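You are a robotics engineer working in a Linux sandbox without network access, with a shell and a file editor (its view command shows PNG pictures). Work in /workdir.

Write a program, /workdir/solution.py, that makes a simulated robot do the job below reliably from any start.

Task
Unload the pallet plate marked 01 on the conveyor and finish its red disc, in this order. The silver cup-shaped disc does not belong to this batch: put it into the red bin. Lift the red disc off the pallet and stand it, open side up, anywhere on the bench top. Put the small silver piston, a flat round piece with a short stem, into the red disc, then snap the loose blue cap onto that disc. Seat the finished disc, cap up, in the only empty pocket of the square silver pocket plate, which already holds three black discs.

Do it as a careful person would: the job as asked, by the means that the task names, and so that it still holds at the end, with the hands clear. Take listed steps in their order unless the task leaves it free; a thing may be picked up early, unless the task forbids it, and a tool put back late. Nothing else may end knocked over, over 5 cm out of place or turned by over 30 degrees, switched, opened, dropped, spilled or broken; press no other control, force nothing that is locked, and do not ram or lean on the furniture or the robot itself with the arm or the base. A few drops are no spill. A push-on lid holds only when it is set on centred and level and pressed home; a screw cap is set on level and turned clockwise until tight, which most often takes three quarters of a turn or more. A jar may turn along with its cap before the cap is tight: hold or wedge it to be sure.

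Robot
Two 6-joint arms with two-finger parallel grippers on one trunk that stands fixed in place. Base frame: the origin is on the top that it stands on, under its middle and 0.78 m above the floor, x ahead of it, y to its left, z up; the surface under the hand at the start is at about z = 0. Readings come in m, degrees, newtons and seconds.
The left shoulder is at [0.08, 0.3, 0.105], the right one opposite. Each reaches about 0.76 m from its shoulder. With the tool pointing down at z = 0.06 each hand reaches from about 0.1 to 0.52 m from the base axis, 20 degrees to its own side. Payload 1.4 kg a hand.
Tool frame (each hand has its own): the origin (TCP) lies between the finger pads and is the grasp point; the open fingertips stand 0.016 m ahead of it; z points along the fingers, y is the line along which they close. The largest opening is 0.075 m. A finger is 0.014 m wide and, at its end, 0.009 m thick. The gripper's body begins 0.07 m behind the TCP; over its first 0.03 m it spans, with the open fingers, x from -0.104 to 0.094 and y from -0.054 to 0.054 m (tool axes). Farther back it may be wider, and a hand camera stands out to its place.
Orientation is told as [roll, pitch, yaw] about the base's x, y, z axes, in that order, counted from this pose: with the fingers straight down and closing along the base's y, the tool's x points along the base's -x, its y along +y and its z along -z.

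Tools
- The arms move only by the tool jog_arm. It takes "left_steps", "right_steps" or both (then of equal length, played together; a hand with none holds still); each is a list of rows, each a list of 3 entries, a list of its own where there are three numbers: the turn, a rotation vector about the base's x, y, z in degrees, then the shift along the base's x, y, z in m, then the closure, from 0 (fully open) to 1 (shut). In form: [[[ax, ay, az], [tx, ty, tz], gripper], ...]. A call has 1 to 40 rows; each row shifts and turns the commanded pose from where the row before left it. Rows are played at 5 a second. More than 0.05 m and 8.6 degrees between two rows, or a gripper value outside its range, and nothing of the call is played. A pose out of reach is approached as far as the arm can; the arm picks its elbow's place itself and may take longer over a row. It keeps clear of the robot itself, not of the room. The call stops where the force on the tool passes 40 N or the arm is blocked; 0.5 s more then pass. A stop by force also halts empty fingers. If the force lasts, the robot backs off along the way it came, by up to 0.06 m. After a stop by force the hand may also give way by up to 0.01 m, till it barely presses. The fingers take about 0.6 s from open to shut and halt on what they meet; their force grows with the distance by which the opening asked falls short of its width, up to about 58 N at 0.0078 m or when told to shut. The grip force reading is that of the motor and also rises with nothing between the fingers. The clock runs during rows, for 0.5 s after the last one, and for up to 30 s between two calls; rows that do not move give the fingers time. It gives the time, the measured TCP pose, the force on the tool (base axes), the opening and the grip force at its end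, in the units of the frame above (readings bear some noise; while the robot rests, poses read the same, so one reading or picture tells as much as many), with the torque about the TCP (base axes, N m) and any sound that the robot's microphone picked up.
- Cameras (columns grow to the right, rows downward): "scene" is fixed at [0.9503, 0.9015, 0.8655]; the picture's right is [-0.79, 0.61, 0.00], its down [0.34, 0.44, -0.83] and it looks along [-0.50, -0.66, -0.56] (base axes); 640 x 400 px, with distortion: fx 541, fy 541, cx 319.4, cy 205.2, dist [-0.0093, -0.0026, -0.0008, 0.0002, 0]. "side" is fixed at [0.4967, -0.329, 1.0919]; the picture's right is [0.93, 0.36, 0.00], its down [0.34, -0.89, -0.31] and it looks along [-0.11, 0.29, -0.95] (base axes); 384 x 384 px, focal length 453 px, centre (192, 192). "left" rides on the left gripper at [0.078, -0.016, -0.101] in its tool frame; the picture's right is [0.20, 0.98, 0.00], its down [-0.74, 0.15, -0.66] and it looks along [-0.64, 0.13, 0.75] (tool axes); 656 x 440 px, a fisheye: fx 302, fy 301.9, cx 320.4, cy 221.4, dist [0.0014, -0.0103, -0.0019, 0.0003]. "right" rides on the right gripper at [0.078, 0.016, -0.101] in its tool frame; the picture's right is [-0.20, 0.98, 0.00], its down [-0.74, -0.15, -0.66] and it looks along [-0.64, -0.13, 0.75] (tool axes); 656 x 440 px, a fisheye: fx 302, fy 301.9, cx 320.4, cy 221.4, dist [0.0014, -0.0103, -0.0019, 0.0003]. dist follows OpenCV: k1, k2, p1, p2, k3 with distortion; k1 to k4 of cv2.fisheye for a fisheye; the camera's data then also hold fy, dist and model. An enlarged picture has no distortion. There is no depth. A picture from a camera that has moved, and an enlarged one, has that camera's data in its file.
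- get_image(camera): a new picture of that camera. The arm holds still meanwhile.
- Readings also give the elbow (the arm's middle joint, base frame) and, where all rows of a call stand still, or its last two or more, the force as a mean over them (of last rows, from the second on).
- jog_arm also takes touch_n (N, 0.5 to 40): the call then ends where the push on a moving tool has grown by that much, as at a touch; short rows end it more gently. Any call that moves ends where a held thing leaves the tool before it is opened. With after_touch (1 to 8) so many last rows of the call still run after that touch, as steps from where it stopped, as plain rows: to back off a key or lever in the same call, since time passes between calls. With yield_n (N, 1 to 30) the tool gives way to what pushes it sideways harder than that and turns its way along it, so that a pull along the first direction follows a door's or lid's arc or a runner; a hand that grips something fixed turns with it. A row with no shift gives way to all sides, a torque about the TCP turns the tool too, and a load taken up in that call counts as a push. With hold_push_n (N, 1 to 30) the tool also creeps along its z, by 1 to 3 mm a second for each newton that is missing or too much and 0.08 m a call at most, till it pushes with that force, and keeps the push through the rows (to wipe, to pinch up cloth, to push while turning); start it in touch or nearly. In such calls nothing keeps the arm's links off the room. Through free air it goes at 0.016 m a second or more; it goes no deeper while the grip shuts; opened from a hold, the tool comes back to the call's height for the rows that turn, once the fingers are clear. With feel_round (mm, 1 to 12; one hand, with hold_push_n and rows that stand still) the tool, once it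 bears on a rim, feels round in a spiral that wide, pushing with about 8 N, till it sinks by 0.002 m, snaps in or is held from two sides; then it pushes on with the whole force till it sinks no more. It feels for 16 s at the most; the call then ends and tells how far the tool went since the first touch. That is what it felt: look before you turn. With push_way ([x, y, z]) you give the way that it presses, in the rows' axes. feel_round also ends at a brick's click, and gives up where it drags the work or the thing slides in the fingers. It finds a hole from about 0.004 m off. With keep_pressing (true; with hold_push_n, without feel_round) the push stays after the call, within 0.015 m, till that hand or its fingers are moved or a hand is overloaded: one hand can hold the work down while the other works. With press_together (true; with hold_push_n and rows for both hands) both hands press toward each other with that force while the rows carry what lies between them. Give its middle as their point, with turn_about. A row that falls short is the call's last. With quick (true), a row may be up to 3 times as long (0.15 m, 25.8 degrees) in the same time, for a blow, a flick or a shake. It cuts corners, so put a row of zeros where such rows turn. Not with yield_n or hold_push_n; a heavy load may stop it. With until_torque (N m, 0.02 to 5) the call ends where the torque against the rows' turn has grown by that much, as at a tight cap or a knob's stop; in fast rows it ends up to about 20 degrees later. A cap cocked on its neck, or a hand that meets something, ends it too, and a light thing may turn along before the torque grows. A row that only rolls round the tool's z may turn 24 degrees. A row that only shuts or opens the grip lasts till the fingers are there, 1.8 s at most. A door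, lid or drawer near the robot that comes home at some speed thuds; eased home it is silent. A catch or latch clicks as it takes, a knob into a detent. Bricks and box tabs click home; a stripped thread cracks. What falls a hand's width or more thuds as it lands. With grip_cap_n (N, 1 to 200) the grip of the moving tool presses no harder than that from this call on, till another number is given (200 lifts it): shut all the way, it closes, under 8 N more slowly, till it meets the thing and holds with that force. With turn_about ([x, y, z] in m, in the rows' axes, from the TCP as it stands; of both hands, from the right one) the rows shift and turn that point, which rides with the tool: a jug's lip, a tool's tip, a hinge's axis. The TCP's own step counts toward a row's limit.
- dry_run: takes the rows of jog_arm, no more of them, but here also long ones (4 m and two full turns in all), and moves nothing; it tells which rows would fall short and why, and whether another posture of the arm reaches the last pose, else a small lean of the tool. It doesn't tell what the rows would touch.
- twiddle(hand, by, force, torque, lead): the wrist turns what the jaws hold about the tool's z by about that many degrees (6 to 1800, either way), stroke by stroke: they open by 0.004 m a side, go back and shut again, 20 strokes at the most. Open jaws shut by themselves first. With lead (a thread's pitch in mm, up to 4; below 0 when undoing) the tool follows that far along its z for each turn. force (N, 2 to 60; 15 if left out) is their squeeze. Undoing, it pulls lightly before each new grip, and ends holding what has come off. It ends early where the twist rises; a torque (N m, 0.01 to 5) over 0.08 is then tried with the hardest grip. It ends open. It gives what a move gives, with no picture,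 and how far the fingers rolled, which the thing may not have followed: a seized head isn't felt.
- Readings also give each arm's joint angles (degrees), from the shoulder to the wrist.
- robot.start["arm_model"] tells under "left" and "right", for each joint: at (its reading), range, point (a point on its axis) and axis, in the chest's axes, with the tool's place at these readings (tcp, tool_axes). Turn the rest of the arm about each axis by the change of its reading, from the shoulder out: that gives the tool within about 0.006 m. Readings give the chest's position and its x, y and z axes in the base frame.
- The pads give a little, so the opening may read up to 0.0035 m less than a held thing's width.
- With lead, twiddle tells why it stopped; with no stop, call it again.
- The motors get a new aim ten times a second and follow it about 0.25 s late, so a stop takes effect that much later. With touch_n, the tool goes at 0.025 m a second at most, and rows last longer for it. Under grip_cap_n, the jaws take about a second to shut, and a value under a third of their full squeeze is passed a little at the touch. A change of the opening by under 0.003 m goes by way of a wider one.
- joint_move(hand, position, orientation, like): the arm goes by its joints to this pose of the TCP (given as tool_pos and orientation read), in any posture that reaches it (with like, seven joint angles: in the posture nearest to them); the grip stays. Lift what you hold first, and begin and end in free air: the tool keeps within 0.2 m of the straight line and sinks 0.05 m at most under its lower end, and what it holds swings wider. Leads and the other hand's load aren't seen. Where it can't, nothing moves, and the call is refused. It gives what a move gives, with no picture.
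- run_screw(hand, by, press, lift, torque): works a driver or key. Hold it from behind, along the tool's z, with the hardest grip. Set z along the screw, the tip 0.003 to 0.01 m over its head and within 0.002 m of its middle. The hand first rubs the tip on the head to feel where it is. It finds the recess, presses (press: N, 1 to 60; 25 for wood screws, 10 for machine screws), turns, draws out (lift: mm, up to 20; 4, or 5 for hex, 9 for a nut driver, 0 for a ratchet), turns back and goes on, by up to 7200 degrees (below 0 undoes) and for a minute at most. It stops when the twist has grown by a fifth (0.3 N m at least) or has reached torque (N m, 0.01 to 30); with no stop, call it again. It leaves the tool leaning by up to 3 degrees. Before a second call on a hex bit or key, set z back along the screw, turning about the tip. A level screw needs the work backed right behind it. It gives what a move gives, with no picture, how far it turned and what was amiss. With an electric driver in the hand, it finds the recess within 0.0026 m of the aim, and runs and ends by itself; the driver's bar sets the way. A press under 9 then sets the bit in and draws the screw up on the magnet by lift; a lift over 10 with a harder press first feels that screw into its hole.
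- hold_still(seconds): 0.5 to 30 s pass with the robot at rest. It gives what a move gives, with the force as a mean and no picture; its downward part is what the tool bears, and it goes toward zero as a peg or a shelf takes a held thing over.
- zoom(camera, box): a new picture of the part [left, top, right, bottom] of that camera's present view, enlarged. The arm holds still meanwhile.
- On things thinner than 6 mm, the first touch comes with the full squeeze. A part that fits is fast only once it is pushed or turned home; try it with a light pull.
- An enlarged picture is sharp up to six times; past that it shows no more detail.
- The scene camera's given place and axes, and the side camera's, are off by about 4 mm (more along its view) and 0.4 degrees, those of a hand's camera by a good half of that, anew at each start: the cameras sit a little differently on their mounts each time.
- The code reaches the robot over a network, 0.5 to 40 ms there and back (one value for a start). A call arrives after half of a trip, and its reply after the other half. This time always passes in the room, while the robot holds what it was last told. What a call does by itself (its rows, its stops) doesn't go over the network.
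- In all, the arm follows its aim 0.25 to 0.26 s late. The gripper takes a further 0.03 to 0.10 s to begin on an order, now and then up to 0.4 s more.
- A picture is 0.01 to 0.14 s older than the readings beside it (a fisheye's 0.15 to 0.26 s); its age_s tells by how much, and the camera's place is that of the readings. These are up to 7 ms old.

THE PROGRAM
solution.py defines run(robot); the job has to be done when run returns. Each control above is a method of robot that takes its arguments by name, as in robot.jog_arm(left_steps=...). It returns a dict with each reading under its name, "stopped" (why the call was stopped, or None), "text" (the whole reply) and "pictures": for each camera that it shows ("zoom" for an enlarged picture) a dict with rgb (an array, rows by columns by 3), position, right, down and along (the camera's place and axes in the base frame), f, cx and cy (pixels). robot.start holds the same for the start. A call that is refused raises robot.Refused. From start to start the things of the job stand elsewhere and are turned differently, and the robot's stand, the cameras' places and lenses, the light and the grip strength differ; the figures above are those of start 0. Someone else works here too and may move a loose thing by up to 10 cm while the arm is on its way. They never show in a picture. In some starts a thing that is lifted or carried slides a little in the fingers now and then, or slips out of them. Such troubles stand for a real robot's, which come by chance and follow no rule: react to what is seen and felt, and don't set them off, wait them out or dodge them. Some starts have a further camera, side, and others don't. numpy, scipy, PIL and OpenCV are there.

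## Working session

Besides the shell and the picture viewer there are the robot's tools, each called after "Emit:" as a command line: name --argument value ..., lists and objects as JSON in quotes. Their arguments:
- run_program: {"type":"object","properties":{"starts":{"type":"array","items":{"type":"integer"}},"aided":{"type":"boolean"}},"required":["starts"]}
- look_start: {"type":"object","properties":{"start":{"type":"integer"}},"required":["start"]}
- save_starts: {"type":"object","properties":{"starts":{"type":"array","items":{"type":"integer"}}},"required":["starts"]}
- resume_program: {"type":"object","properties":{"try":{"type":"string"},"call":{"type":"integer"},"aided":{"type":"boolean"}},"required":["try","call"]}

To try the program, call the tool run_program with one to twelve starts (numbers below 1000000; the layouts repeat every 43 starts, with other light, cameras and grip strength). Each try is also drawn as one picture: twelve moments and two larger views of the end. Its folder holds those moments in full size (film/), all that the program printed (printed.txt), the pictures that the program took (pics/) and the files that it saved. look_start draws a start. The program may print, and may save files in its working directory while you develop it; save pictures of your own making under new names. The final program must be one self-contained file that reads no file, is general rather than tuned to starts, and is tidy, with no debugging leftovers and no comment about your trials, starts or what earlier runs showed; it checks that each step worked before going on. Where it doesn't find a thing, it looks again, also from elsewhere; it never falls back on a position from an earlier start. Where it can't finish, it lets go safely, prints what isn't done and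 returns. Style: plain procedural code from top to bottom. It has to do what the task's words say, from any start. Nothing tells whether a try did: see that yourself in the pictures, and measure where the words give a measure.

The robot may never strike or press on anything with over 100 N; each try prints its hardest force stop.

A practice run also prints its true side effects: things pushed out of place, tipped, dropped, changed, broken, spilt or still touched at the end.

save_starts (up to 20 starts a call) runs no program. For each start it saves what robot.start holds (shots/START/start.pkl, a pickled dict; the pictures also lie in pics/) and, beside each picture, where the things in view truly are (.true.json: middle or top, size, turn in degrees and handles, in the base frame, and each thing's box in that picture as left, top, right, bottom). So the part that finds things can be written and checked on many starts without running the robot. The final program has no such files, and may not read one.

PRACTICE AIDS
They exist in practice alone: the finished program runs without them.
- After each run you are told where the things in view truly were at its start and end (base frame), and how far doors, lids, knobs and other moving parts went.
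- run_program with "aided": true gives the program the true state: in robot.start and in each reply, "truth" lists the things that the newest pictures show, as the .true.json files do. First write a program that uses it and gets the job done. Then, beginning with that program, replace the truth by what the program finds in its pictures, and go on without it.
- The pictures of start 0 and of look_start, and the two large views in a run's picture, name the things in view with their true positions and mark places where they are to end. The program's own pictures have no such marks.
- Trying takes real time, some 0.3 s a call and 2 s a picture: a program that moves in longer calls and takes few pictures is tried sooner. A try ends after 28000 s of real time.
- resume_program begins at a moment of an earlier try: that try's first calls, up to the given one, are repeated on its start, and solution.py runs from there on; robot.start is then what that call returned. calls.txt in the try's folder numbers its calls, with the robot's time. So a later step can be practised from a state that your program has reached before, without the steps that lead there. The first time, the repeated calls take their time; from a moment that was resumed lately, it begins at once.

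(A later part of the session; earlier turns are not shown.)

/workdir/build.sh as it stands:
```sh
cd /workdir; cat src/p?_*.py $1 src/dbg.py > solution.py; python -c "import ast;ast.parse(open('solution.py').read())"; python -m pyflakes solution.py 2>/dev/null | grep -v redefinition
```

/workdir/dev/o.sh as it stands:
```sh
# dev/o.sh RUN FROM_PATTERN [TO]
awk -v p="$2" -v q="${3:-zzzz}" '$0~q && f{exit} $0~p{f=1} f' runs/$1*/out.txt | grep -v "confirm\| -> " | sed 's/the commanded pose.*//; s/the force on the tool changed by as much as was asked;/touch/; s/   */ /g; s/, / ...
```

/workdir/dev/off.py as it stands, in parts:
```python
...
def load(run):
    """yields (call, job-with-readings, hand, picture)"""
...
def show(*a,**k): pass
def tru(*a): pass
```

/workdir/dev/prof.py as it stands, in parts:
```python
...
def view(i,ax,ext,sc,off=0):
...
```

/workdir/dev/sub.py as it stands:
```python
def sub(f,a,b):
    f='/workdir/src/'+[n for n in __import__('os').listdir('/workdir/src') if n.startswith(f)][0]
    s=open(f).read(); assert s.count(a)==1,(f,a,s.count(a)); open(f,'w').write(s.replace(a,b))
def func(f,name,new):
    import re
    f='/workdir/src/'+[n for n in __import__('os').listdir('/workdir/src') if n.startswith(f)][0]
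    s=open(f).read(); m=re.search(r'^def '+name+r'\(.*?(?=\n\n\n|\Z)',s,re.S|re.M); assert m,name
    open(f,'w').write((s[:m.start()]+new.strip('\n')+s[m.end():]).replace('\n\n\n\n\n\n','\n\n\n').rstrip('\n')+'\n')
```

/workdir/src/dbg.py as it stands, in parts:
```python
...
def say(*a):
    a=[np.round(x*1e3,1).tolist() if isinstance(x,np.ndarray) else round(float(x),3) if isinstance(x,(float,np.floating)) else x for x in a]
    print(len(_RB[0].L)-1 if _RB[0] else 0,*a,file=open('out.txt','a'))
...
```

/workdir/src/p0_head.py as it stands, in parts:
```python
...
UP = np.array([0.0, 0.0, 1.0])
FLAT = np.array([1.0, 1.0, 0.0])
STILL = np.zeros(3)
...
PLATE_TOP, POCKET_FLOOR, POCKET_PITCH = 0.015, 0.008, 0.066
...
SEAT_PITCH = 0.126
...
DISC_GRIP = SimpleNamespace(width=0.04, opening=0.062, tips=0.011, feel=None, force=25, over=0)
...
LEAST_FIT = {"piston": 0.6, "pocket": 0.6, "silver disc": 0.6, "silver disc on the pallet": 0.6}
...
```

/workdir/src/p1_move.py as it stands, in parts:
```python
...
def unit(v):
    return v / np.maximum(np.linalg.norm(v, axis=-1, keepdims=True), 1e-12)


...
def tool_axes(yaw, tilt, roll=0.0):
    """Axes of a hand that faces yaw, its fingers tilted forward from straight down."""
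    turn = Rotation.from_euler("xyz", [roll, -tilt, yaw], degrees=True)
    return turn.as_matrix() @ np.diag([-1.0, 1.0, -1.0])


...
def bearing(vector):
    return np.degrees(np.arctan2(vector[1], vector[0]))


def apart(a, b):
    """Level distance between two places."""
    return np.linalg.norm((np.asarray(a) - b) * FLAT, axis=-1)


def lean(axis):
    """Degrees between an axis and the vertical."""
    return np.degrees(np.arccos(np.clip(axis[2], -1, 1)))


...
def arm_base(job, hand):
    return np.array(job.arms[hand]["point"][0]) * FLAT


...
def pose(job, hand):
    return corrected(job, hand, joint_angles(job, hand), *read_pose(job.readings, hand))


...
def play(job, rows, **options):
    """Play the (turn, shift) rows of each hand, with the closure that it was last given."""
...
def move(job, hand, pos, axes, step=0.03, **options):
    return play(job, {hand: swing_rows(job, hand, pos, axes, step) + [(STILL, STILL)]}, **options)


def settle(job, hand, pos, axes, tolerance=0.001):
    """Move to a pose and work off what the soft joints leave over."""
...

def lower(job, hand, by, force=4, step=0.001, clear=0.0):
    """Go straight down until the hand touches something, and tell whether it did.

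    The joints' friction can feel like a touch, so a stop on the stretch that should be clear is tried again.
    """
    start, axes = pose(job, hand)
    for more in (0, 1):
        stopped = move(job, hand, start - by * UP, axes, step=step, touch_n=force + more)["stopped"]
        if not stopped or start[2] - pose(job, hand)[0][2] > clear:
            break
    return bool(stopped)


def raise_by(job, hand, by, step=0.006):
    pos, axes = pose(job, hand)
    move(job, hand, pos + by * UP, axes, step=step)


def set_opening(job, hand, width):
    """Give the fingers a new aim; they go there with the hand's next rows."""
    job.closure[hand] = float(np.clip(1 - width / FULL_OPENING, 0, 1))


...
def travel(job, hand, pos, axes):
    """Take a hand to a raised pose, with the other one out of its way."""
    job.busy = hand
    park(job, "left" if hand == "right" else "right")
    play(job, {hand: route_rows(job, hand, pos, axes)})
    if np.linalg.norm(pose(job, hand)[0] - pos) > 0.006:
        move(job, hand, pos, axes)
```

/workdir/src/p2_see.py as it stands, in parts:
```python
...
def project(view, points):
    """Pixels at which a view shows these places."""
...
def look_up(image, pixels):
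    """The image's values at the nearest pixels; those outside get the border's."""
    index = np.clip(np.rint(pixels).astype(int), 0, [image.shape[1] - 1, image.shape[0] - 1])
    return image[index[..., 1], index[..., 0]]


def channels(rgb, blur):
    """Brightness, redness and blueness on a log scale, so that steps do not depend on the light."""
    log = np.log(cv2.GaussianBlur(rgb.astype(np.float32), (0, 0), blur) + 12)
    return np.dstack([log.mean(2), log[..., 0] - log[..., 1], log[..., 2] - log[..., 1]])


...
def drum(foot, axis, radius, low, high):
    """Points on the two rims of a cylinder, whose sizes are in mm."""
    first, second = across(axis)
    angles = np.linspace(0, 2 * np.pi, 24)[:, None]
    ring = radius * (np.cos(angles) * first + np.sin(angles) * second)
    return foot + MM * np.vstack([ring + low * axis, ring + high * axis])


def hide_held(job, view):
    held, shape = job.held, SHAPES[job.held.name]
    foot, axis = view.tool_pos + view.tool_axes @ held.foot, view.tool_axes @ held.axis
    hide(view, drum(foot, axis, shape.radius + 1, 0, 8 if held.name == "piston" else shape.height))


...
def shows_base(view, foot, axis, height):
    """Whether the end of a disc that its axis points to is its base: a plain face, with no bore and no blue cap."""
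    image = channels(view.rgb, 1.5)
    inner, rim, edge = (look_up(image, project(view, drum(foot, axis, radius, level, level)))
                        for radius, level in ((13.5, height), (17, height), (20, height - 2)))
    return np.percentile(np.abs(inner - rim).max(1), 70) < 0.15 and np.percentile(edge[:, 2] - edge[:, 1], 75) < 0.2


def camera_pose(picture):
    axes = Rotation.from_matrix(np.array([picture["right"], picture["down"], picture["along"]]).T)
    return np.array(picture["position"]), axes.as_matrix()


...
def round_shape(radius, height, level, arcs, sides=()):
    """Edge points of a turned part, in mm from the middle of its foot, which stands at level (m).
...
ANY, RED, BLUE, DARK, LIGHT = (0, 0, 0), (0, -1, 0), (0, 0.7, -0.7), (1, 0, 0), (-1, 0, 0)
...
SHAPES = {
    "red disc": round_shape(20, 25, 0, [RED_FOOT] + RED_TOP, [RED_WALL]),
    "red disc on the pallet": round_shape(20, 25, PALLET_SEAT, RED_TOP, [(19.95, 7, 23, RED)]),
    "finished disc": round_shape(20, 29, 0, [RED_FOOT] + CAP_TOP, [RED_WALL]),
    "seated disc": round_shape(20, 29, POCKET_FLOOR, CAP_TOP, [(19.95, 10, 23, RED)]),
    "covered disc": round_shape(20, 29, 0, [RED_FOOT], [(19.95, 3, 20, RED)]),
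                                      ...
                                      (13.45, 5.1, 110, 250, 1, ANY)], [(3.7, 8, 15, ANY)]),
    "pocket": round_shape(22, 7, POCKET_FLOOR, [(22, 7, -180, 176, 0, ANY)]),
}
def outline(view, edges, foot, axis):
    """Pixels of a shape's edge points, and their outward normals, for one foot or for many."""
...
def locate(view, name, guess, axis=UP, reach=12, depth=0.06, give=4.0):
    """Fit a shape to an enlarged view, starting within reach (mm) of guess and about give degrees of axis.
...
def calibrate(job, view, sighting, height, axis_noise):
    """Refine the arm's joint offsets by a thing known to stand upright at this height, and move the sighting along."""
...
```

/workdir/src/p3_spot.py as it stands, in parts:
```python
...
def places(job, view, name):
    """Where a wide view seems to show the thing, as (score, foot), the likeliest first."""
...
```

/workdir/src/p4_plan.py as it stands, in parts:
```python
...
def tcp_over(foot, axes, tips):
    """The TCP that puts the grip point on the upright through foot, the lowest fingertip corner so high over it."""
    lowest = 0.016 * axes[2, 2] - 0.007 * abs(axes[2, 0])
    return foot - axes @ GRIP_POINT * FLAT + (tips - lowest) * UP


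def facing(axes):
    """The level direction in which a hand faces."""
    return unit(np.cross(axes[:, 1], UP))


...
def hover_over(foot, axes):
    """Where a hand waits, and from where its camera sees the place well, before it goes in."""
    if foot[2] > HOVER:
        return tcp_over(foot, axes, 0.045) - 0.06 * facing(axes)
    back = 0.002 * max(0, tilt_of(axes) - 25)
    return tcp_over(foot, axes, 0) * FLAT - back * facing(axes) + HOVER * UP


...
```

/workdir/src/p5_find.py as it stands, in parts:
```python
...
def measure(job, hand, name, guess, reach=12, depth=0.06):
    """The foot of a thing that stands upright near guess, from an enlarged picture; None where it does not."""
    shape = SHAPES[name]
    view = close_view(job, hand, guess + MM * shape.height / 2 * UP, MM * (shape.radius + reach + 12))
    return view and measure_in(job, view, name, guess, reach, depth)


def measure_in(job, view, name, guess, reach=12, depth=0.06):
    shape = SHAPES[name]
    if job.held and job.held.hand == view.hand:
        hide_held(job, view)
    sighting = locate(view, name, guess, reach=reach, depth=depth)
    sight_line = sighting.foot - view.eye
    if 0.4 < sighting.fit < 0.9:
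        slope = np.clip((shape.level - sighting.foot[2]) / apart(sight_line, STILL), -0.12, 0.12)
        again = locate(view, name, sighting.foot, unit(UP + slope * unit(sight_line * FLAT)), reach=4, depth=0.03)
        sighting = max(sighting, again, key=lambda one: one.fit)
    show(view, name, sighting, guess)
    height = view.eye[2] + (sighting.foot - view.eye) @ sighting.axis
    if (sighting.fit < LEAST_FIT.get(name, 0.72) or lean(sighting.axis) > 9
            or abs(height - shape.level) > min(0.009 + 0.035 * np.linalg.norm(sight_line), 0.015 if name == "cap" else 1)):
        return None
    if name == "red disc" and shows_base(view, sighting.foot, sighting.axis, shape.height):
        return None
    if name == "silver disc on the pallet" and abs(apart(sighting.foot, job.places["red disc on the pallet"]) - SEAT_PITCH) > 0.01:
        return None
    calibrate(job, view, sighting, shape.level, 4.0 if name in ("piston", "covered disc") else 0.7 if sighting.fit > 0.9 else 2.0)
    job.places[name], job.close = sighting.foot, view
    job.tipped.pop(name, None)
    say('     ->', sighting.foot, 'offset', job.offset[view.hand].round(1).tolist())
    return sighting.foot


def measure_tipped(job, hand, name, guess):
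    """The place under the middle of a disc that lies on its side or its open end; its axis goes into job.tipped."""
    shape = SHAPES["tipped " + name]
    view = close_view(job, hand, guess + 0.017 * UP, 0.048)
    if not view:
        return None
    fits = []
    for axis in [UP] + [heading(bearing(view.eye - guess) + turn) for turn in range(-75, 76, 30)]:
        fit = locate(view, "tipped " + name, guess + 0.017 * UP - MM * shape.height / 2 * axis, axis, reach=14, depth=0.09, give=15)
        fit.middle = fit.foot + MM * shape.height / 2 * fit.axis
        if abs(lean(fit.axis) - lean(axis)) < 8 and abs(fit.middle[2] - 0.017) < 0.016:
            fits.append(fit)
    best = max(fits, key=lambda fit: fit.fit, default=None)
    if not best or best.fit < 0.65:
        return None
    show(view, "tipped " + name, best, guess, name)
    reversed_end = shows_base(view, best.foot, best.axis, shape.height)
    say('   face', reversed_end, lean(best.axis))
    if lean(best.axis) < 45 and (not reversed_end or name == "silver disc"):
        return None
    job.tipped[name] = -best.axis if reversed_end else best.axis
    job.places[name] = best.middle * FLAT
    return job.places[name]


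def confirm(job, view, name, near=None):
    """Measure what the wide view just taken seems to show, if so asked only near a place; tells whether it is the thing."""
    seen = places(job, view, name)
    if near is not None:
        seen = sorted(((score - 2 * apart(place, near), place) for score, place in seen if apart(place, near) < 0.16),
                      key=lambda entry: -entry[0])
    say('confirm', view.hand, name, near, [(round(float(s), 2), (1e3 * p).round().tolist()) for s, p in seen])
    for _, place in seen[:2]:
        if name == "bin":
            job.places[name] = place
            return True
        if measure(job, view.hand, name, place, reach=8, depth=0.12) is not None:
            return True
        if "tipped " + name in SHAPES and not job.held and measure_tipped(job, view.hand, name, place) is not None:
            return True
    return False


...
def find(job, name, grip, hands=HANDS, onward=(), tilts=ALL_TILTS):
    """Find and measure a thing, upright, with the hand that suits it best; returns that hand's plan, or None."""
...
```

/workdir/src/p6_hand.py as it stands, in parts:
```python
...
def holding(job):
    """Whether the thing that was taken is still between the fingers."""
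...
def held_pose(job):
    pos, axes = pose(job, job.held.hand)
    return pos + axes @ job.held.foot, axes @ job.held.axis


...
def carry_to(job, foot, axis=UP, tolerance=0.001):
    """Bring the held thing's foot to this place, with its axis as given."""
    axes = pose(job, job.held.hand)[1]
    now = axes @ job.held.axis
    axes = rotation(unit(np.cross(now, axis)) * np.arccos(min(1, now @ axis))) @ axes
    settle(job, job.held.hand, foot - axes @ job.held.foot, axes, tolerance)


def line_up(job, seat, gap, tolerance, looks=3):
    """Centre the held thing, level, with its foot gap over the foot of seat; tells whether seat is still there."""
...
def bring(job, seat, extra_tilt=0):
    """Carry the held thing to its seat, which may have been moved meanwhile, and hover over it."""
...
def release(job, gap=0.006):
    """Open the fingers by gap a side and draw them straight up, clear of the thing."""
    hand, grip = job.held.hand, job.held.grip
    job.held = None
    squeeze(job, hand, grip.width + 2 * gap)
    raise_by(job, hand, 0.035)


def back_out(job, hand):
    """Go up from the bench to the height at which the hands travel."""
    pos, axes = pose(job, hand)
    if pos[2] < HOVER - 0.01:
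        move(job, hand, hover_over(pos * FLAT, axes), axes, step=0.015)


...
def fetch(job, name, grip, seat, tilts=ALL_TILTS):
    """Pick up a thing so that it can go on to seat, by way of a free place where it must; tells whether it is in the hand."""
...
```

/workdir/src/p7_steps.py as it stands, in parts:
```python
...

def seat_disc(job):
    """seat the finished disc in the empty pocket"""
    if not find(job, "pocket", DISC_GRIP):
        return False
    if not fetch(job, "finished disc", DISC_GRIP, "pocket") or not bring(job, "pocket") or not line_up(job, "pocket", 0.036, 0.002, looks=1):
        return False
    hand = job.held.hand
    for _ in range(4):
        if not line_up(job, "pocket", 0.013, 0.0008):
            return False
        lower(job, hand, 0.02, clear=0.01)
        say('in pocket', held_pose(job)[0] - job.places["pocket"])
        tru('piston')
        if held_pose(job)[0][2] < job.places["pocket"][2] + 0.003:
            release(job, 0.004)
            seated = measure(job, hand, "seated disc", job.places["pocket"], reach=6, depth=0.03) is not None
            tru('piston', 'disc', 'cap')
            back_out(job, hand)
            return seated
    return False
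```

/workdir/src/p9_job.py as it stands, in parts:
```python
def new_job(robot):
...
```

```bash
cd /workdir; cat > dev/x1.py <<'E'


def run(robot):
    job = new_job(robot)
    for hand, spot, tilt in (("left", [0.2, -0.05, 0], 15), ("left", [0.3, 0.25, 0], 25), ("right", [0.3, -0.15, 0], 10)):
        spot = np.array(spot, float)
        axes = tool_axes(bearing(spot - arm_base(job, hand)), tilt)
        set_opening(job, hand, 0.05)
        travel(job, hand, hover_over(spot, axes), axes)
        settle(job, hand, tcp_over(spot, axes, 0.03), axes)
        say('----', hand)
        lower(job, hand, 0.06, force=10, step=0.002)
        z0 = pose(job, hand)[0].copy()
        say('touch 10', z0)
        for mode in (4, 6, 'p1', 'p2', 'p2', 'p3', 'p5', 'f2', 'f5'):
            settle(job, hand, z0 + (0.04 if str(mode)[0] == 'f' else 0.012) * UP, axes)
            t = job.readings['time_s']
            if isinstance(mode, int):
                move(job, hand, z0 - 0.01 * UP, axes, step=0.001, touch_n=mode)
            else:
                play(job, {hand: [(STILL, STILL)] * (5 if mode[0] == 'f' else 8)}, hold_push_n=int(mode[1]), push_way=[0, 0, -1])
            say(mode, pose(job, hand)[0] - z0, job.readings[hand + '_force'], round(job.readings['time_s'] - t, 1))
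        back_out(job, hand)
E
sh build.sh dev/x1.py
```

```text
(no output)
```

Emit:
run_program --starts '[5,48]'

```text
start 5: the program ran to its end; ended at 164 s after 103 calls; force stops 0; side effects: none; picture: runs/023_start5/film.png
truly, at the start (base frame, m): disc middle [0.564, -0.065, 0.161], turned 0.0 degrees; rejects bin middle [0.383, -0.287, 0.025], turned -49.0 degrees; disc middle [0.564, 0.061, 0.161], turned 0.0 degrees; work bench top [0.225, 0.35, 0.0], turned 0.0 degrees; piston middle [0.206, 0.074, 0.008], turned 1.0 degrees; silver plate second pocket top [0.294, 0.073, 0.008], turned 0.0 degrees; conveyor stop button middle [0.432, 0.349, 0.06], slid to -0.0 (shut 0.0, open 0.004); emergency stop middle [0.49, 0.349, 0.081], slid to 0.0 (shut 0.0, open 0.008); conveyor start button middle [0.432, 0.388, 0.06], slid to -0.0 (shut 0.0, open 0.004); belt speed dial middle [0.441, 0.435, 0.064], turned to 0.0 degrees (shut -45.0, open 45.0); destination switch middle [0.443, 0.503, 0.064], turned to -45.0 degrees (shut -45.0, open 45.0); main switch middle [0.496, 0.503, 0.064], turned to 90.0 degrees (shut 0.0, open 90.0); parts scale middle [0.588, -0.4, 0.009], turned 0.0 degrees; cap middle [0.36, 0.073, 0.031], turned 0.0 degrees; disc middle [0.36, 0.073, 0.019], turned 0.0 degrees; disc tray middle [0.265, 0.5, 0.008], turned 0.0 degrees
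truly, at the end (base frame, m): disc middle [0.564, -0.065, 0.161], turned 0.0 degrees; rejects bin middle [0.383, -0.287, 0.025], turned -49.0 degrees; disc middle [0.564, 0.061, 0.161], turned 0.0 degrees; work bench top [0.225, 0.35, 0.0], turned 0.0 degrees; piston middle [0.206, 0.074, 0.008], turned 1.0 degrees; silver plate second pocket top [0.294, 0.073, 0.008], turned 0.0 degrees; cap middle [0.197, -0.12, 0.004], turned 0.0 degrees; disc middle [0.294, 0.007, 0.019], turned 0.0 degrees; disc middle [0.36, 0.007, 0.019], turned 0.0 degrees; disc tray middle [0.265, 0.5, 0.008], turned 0.0 degrees; pocket plate middle [0.327, 0.04, 0.008], turned 0.0 degrees; cap middle [0.36, 0.073, 0.031], turned 0.0 degrees; disc middle [0.36, 0.073, 0.019], turned 0.0 degrees; belt speed dial middle [0.441, 0.435, 0.064], turned to 0.0 degrees (shut -45.0, open 45.0); conveyor start button middle [0.432, 0.388, 0.06], slid to -0.0 (shut 0.0, open 0.004); destination switch middle [0.443, 0.503, 0.064], turned to -45.0 degrees (shut -45.0, open 45.0)
truly, parts that move: conveyor stop button slides from 0 (shut) to 4 (open) mm: -0 at the start, -0 to -0 on the way, -0 at the end; emergency stop slides from 0 (shut) to 8 (open) mm: 0 at the start, 0 to 0 on the way, 0 at the end; conveyor start button slides from 0 (shut) to 4 (open) mm: -0 at the start, -0 to -0 on the way, -0 at the end; belt speed dial turns from -45 (shut) to 45 (open) degrees: 0 at the start, 0 to 0 on the way, 0 at the end; destination switch turns from -45 (shut) to 45 (open) degrees: -45 at the start, -45 to -45 on the way, -45 at the end; main switch turns from 0 (shut) to 90 (open) degrees: 90 at the start, 90 to 90 on the way, 90 at the end; pallet gate slides from 0 (shut) to 24 (open) mm: 0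 at the start, 0 to 0 on the way, 0 at the end; measure button slides from 0 (shut) to 4 (open) mm: -0 at the start, -0 to -0 on the way, -0 at the end

start 48: the program ran to its end; ended at 164 s after 103 calls; force stops 0; side effects: none; picture: runs/023_start48/film.png
truly, at the start (base frame, m): disc middle [0.564, -0.065, 0.161], turned 0.0 degrees; rejects bin middle [0.383, -0.287, 0.025], turned -49.0 degrees; disc middle [0.564, 0.061, 0.161], turned 0.0 degrees; work bench top [0.225, 0.35, 0.0], turned 0.0 degrees; piston middle [0.206, 0.074, 0.008], turned 1.0 degrees; silver plate second pocket top [0.294, 0.073, 0.008], turned 0.0 degrees; conveyor stop button middle [0.432, 0.349, 0.06], slid to -0.0 (shut 0.0, open 0.004); emergency stop middle [0.49, 0.349, 0.081], slid to 0.0 (shut 0.0, open 0.008); conveyor start button middle [0.432, 0.388, 0.06], slid to -0.0 (shut 0.0, open 0.004); belt speed dial middle [0.441, 0.435, 0.064], turned to 0.0 degrees (shut -45.0, open 45.0); destination switch middle [0.443, 0.503, 0.064], turned to -45.0 degrees (shut -45.0, open 45.0); main switch middle [0.496, 0.503, 0.064], turned to 90.0 degrees (shut 0.0, open 90.0); parts scale middle [0.588, -0.4, 0.009], turned 0.0 degrees; cap middle [0.36, 0.073, 0.031], turned 0.0 degrees; disc middle [0.36, 0.073, 0.019], turned 0.0 degrees; disc tray middle [0.265, 0.5, 0.008], turned 0.0 degrees
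truly, at the end (base frame, m): disc middle [0.564, -0.065, 0.161], turned 0.0 degrees; rejects bin middle [0.383, -0.287, 0.025], turned -49.0 degrees; disc middle [0.564, 0.061, 0.161], turned 0.0 degrees; work bench top [0.225, 0.35, 0.0], turned 0.0 degrees; piston middle [0.206, 0.074, 0.008], turned 1.0 degrees; silver plate second pocket top [0.294, 0.073, 0.008], turned 0.0 degrees; cap middle [0.197, -0.12, 0.004], turned 0.0 degrees; disc middle [0.294, 0.007, 0.019], turned 0.0 degrees; disc middle [0.36, 0.007, 0.019], turned 0.0 degrees; disc tray middle [0.265, 0.5, 0.008], turned 0.0 degrees; pocket plate middle [0.327, 0.04, 0.008], turned 0.0 degrees; cap middle [0.36, 0.073, 0.031], turned 0.0 degrees; disc middle [0.36, 0.073, 0.019], turned 0.0 degrees; belt speed dial middle [0.441, 0.435, 0.064], turned to 0.0 degrees (shut -45.0, open 45.0); conveyor start button middle [0.432, 0.388, 0.06], slid to -0.0 (shut 0.0, open 0.004); destination switch middle [0.443, 0.503, 0.064], turned to -45.0 degrees (shut -45.0, open 45.0)
truly, parts that move: conveyor stop button slides from 0 (shut) to 4 (open) mm: -0 at the start, -0 to -0 on the way, -0 at the end; emergency stop slides from 0 (shut) to 8 (open) mm: 0 at the start, 0 to 0 on the way, 0 at the end; conveyor start button slides from 0 (shut) to 4 (open) mm: -0 at the start, -0 to -0 on the way, -0 at the end; belt speed dial turns from -45 (shut) to 45 (open) degrees: 0 at the start, 0 to 0 on the way, 0 at the end; destination switch turns from -45 (shut) to 45 (open) degrees: -45 at the start, -45 to -45 on the way, -45 at the end; main switch turns from 0 (shut) to 90 (open) degrees: 90 at the start, 90 to 90 on the way, 90 at the end; pallet gate slides from 0 (shut) to 24 (open) mm: 0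 at the start, 0 to 0 on the way, 0 at the end; measure button slides from 0 (shut) to 4 (open) mm: -0 at the start, -0 to -0 on the way, -0 at the end
```

```bash
cd /workdir; for r in 023_start5 023_start48; do sh dev/o.sh $r "." | grep -v "touch $"; done
```

```text
5 ---- left
6 touch 10 [198.6,-48.6,20.9]
9 4 [0.8,-0.1,8.2] [-1.5,3.2,-1.4] 2.0
11 6 [-0.3,0.6,0.4] [1.4,-2.5,3.0] 3.6
14 p1 [-0.2,-0.3,10.0] [1.1,-1.7,0.8] 2.1
17 p2 [0.5,0.4,6.1] [-0.5,0.2,1.3] 2.1
21 p2 [-1.2,1.5,8.4] [-0.1,1.2,1.1] 2.2
25 p3 [-0.9,2.0,1.9] [0.6,-0.7,1.1] 2.2
29 p5 [-0.2,0.5,-0.3] [0.7,-1.2,7.3] 2.1
33 f2 [-0.9,1.7,36.2] [0.3,-2.9,1.6] 1.5
36 f5 [-1.0,0.8,30.1] [1.1,-0.7,1.7] 1.5
40 ---- left
41 touch 10 [294.7,251.3,16.5]
44 4 [-0.6,-1.0,-0.1] [-2.9,1.6,1.8] 3.4
48 6 [-2.3,0.4,-0.3] [-4.3,1.1,2.5] 3.5
53 p1 [-1.9,-0.3,9.8] [-0.1,-0.6,0.2] 2.2
55 p2 [0.1,0.3,4.8] [-0.4,0.3,0.1] 2.1
57 p2 [-0.6,0.1,6.1] [0.8,0.4,1.7] 2.1
61 p3 [-0.8,0.1,3.5] [-1.1,-0.3,1.5] 2.1
63 p5 [-1.1,0.0,-0.8] [-1.5,1.8,12.9] 2.2
67 f2 [-1.5,0.2,36.5] [0.0,-1.1,2.0] 1.5
69 f5 [-0.4,-0.4,29.9] [0.1,0.2,1.1] 1.6
75 ---- right
76 touch 10 [297.4,-151.6,18.3]
78 4 [1.4,-0.5,0.1] [-1.0,0.5,1.1] 3.5
80 6 [-0.6,-0.2,0.1] [0.1,0.2,1.4] 3.7
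83 p1 [0.3,0.0,10.3] [0.1,0.2,1.5] 2.1
86 p2 [-0.3,-0.4,8.3] [0.4,0.8,1.7] 2.1
90 p2 [-1.1,-0.8,9.3] [0.8,-0.3,0.7] 2.1
93 p3 [-0.3,-0.1,5.8] [-0.3,-0.8,1.3] 2.1
96 p5 [-0.1,-0.4,2.5] [-2.2,-1.0,1.0] 2.2
100 f2 [-0.4,0.6,39.1] [0.4,-0.3,0.8] 1.5
102 f5 [-0.5,-0.9,33.0] [0.8,0.6,0.6] 1.6
103 real 226.537 cpu 0.518
5 ---- left
6 touch 10 [198.8,-47.7,21.1]
10 4 [-0.8,1.5,0.1] [-0.5,1.1,1.3] 3.9
13 6 [0.6,0.7,0.2] [-0.2,-1.8,1.6] 3.8
16 p1 [-0.0,0.3,10.2] [-1.5,0.9,-0.2] 2.1
21 p2 [-0.5,0.9,7.8] [-0.4,0.8,0.4] 2.1
24 p2 [0.1,0.6,6.5] [-0.7,0.2,1.8] 2.2
27 p3 [-0.4,0.8,3.4] [0.0,0.2,1.9] 2.1
31 p5 [-0.4,1.1,-0.8] [1.7,-1.6,10.7] 2.1
34 f2 [-0.8,0.5,36.1] [1.3,-1.3,1.2] 1.5
37 f5 [-0.2,0.9,30.1] [0.3,-0.9,1.4] 1.5
40 ---- left
41 touch 10 [296.7,250.9,16.2]
45 4 [-2.1,-0.1,0.3] [2.1,-1.0,2.7] 3.3
49 6 [-1.4,-0.3,-0.0] [1.9,0.8,2.0] 3.4
54 p1 [-2.4,0.3,9.0] [-0.6,0.5,1.1] 2.1
56 p2 [0.2,0.2,5.2] [-0.8,0.3,1.6] 2.2
58 p2 [-0.0,0.3,6.0] [-0.4,0.2,1.3] 2.1
61 p3 [-1.3,0.4,2.3] [0.8,-0.5,1.1] 2.1
66 p5 [-2.2,-0.2,-0.6] [-3.4,1.6,16.2] 2.1
70 f2 [-1.3,-0.1,37.3] [-0.7,0.1,2.5] 1.5
72 f5 [0.7,0.5,29.5] [0.4,-0.5,1.5] 1.5
76 ---- right
77 touch 10 [298.8,-151.5,18.7]
80 4 [-0.3,-0.2,-0.2] [-0.3,0.0,1.1] 3.8
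82 6 [0.9,-0.7,-0.1] [0.0,1.5,1.5] 3.6
84 p1 [-0.4,-0.4,10.0] [0.5,0.8,0.1] 2.2
87 p2 [-0.6,0.5,8.5] [0.0,-0.8,1.3] 2.1
91 p2 [-0.9,-0.4,10.2] [0.3,0.4,1.1] 2.1
94 p3 [-0.6,0.1,5.9] [1.1,0.7,1.6] 2.1
97 p5 [-0.1,0.0,3.0] [0.4,-1.0,1.4] 2.1
100 f2 [0.1,-0.3,38.3] [1.9,1.1,1.2] 1.6
102 f5 [-0.1,-0.1,33.5] [1.1,0.1,1.5] 1.5
103 real 233.275 cpu 0.532
```

```bash
cd /workdir; python - <<'E'
exec(open('/workdir/dev/sub.py').read())
sub('p1','def lower(job, hand, by, force=4, step=0.001, clear=0.0):','def lower(job, hand, by, force=6, step=0.001, clear=0.0):')
sub('p1','for more in (0, 1):','for more in (0, 2, 4):')
sub('p2','"pocket": round_shape(22, 7, POCKET_FLOOR, [(22, 7, -180, 176, 0, ANY)]),','"pocket": round_shape(22, 7, POCKET_FLOOR, [(21.5, 6, -180, 176, 0, ANY)]),')
sub('p2','''def camera_pose(picture):''','''def shows_empty(view, floor):
    """Whether a pocket's floor looks like the plate round it."""
    image = channels(view.rgb, 1.5)
    inner, outer = (project(view, drum(floor, UP, radius, level, level)) for radius, level in ((10, 3), (26, 7)))
    inner, outer = (np.median(look_up(image, pixels[np.argsort(look_up(view.usable, pixels), kind="stable")[-20:]]), 0)
                    for pixels in (inner, outer))
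    say('   empty', (inner - outer).round(2).tolist())
    return inner[0] - outer[0] > -0.8 and np.abs(inner - outer)[1:].max() < 0.3


def camera_pose(picture):''')
func('p5','measure_in','''
def measure_in(job, view, name, guess, reach=12, depth=0.06):
    shape = SHAPES[name]
    if job.held and job.held.hand == view.hand:
        hide_held(job, view)
    sighting = locate(view, name, guess, reach=reach, depth=depth, give=1 if name == "pocket" else 4)
    sight_line = sighting.foot - view.eye
    if 0.4 < sighting.fit < 0.9:
        slope = np.clip((shape.level - sighting.foot[2]) / apart(sight_line, STILL), -0.12, 0.12)
        again = locate(view, name, sighting.foot, unit(UP + slope * unit(sight_line * FLAT)), reach=4, depth=0.03)
        sighting = max(sighting, again, key=lambda one: one.fit)
    show(view, name, sighting, guess)
    if not plausible(job, view, name, sighting):
        return None
    if name != "pocket":
        calibrate(job, view, sighting, shape.level, 4.0 if name in ("piston", "covered disc") else 0.7 if sighting.fit > 0.9 else 2.0)
    job.places[name], job.close = sighting.foot, view
    job.tipped.pop(name, None)
    say('     ->', sighting.foot, 'offset', job.offset[view.hand].round(1).tolist())
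    return sighting.foot


def plausible(job, view, name, sighting):
    """Whether a fit is good, upright, at the right height, and not that of a thing with a like outline."""
    shape, sight_line = SHAPES[name], sighting.foot - view.eye
    height = view.eye[2] + sight_line @ sighting.axis - shape.level
    if sighting.fit < LEAST_FIT.get(name, 0.72) or lean(sighting.axis) > 9 or abs(height) > 0.009 + 0.035 * np.linalg.norm(sight_line):
        return False
    if name == "cap":
        return abs(height) < 0.015
    if name == "pocket":
        return shows_empty(view, sighting.foot)
    if name == "red disc":
        return not shows_base(view, sighting.foot, sighting.axis, shape.height)
    if name == "silver disc on the pallet":
        return abs(apart(sighting.foot, job.places["red disc on the pallet"]) - SEAT_PITCH) < 0.01
    return True
''')
sub('p5','''    if lean(best.axis) < 45 and (not reversed_end or name == "silver disc"):
        return None
''','''    if lean(best.axis) < 45 and (not reversed_end or name == "silver disc"):
        return measure_in(job, view, name, best.foot, reach=4, depth=0.03)
''')
sub('p5','''    for _, place in seen[:2]:
        if name == "bin":
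            job.places[name] = place
            return True
        if measure(job, view.hand, name, place, reach=8, depth=0.12) is not None:
            return True
''','''    if name == "bin":
        job.places.update((name, place) for _, place in seen[:1])
        return bool(seen)
    for place, reach in [(place, 8) for _, place in seen[:2]] + [(near, 24)] * (near is not None):
        if measure(job, view.hand, name, place, reach, depth=0.12) is not None:
            return True
''')
func('p7','seat_disc','''
def seat_disc(job):
    """seat the finished disc in the empty pocket"""
    if not find(job, "pocket", DISC_GRIP) or not fetch(job, "finished disc", DISC_GRIP, "pocket") or not bring(job, "pocket"):
        return False
    hand = job.held.hand
    for beyond in (0, 0, -0.002, 0.002):
        if not line_up(job, "pocket", 0.036, 0.003):
            return False
        floor = job.places["pocket"]
        carry_to(job, floor + beyond * facing(pose(job, hand)[1]) + 0.012 * UP, tolerance=0.0007)
        lower(job, hand, 0.019, clear=0.009)
        say('in pocket', held_pose(job)[0] - floor)
        tru('piston')
        if holding(job) and held_pose(job)[0][2] < floor[2] + 0.004:
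            release(job, 0.004)
            seated = measure(job, hand, "seated disc", floor, reach=6, depth=0.03) is not None
            tru('piston', 'disc', 'cap')
            back_out(job, hand)
            return seated
        if not job.held:
            return False
        raise_by(job, hand, 0.02)
    return False
''')
E
cat > dev/t5.py <<'E'
exec(open('/workdir/dev/off.py').read())
def say(*a): out.append(str(a[1]))
for run in sorted(glob.glob('/workdir/runs/0[12]*')):
    if int(run.split('/')[-1][:3])<15: continue
    try: job,views,L,EX=load(run)
    except Exception as e: continue
    V={v.call:v for v in views}; out=[]; n=0
    for c,tag,e in EX:
        if tag=='fit' and e['label']=='pocket' and c in V and e['fit']>.5 and n<5:
            v=V[c]; foot=v.eye+v.axes@e['foot']; n+=1
            v.usable=np.unpackbits(e['usable'])[:v.usable.size].reshape(v.usable.shape)
            out.append(f"{c}:{e['fit']:.2f}"); shows_empty(v,foot)
    if out: print(run.split('/')[-1],' '.join(out))
E
sed -i 's/(inner - outer).round(2).tolist()/(inner - outer).astype(float).round(2).tolist()/' src/p2_see.py; python dev/t5.py
```

```text
017_start28 4:0.98 [-0.06, -0.01, 0.01]
017_start9 4:0.93 [-0.06, -0.0, 0.0]
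018_start28 4:0.97 [-0.06, -0.01, 0.01]
018_start9 4:0.93 [-0.06, -0.0, 0.0] 146:0.98 [-0.13, -0.0, 0.0] 168:0.97 [-0.12, -0.01, 0.02]
020_start28 4:0.97 [-0.06, -0.01, 0.01]
020_start3 3:0.74 [-0.15, -0.01, 0.01] 14:0.96 [0.02, -0.0, 0.01]
021_start14 7:0.84 [-0.23, -0.0, 0.01]
021_start4 4:0.95 [-0.08, -0.0, 0.01]
022_start0 13:0.91 [-0.03, -0.0, 0.0] 225:0.90 [-0.04, -0.0, 0.0] 245:0.98 [-0.07, -0.0, 0.0] 247:0.93 [-0.08, -0.01, 0.0] 254:0.64 [-0.04, 0.63, 0.04]
022_start12 3:0.97 [-0.03, -0.0, 0.0] 197:0.97 [-0.04, -0.0, 0.0] 205:0.97 [-0.03, -0.0, 0.0] 213:0.96 [-0.03, -0.0, 0.0] 221:0.97 [-0.03, -0.0, 0.0]
022_start28 4:0.96 [-0.06, -0.0, 0.01]
022_start5 4:0.96 [-0.1, -0.0, 0.0] 187:0.99 [-0.16, -0.01, 0.0] 207:0.98 [-0.17, -0.0, 0.01] 209:0.97 [-0.19, -0.02, 0.02] 211:0.69 [-0.63, 0.91, 0.0]
```

```bash
cd /workdir; python - <<'E'
exec(open('/workdir/dev/sub.py').read())
sub('p5','''    if name == "red disc":
        return not''','''    if name == "seated disc":
        return lean(sighting.axis) < 4.5
    if name == "red disc":
        return not''')
E
sh build.sh
cat > dev/sum.py <<'E'
import sys,glob,re
for run in sorted(glob.glob('/workdir/runs/'+sys.argv[1]+'*')):
    try: T=open(run+'/out.txt').read().split('\n')
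    except Exception: print(run,'no log'); continue
    ev=[]
    for l in T:
        n=l.split(' ')[0]
        if '=====' in l: ev.append(n+':'+l.split()[-1].split('_')[0].upper())
        elif 'LOST' in l: ev.append(n+':LOST-'+l.split()[2])
        elif 'thud' in l: ev.append(n+':thud')
        elif 'gripped' in l and float(l.split('[')[0].split()[-1])<.003: ev.append(n+':missed')
        elif 'piston_in sunk' in l: ev.append(l.split()[1][:3]+'%.0f'%float(l.split()[-1]))
        elif 'cap sunk' in l: ev.append('cap%.1f'%float(l.split()[-2])+l.split()[-1][0])
        elif ' pressed ' in l: ev.append('press'+l.split()[-1][0])
        elif 'centre cap' in l: ev.append('centre')
        elif 'in pocket' in l: ev.append('pk'+l.split('pocket ')[1].replace(' ',''))
        elif ' turn ' in l and '#' not in l: ev.append(n+':turn')
        elif 'set down' in l: ev.append('down')
        elif 'BLOCKED' in l: ev.append('blk')
        elif '#' in l and 'stopped' in l and 'changed by as much' not in l and 'left the tool' not in l: ev.append(n+':STOP('+l.split('): ')[-1][:30]+')')
        elif '#' in l and 'out of reach' in l: ev.append(n+':reach')
        elif ' plan ' in l and '#' not in l:
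            c=float(l.split(']')[-1].split()[0])
            if c>.8: ev.append(n+':risk%.1f'%c)
        elif ' real ' in l: ev.append('| %s calls %.0fs'%(n,float(l.split()[2])))
    print(run.split('/')[-1],' '.join(ev))
E
```

```text
(no output)
```

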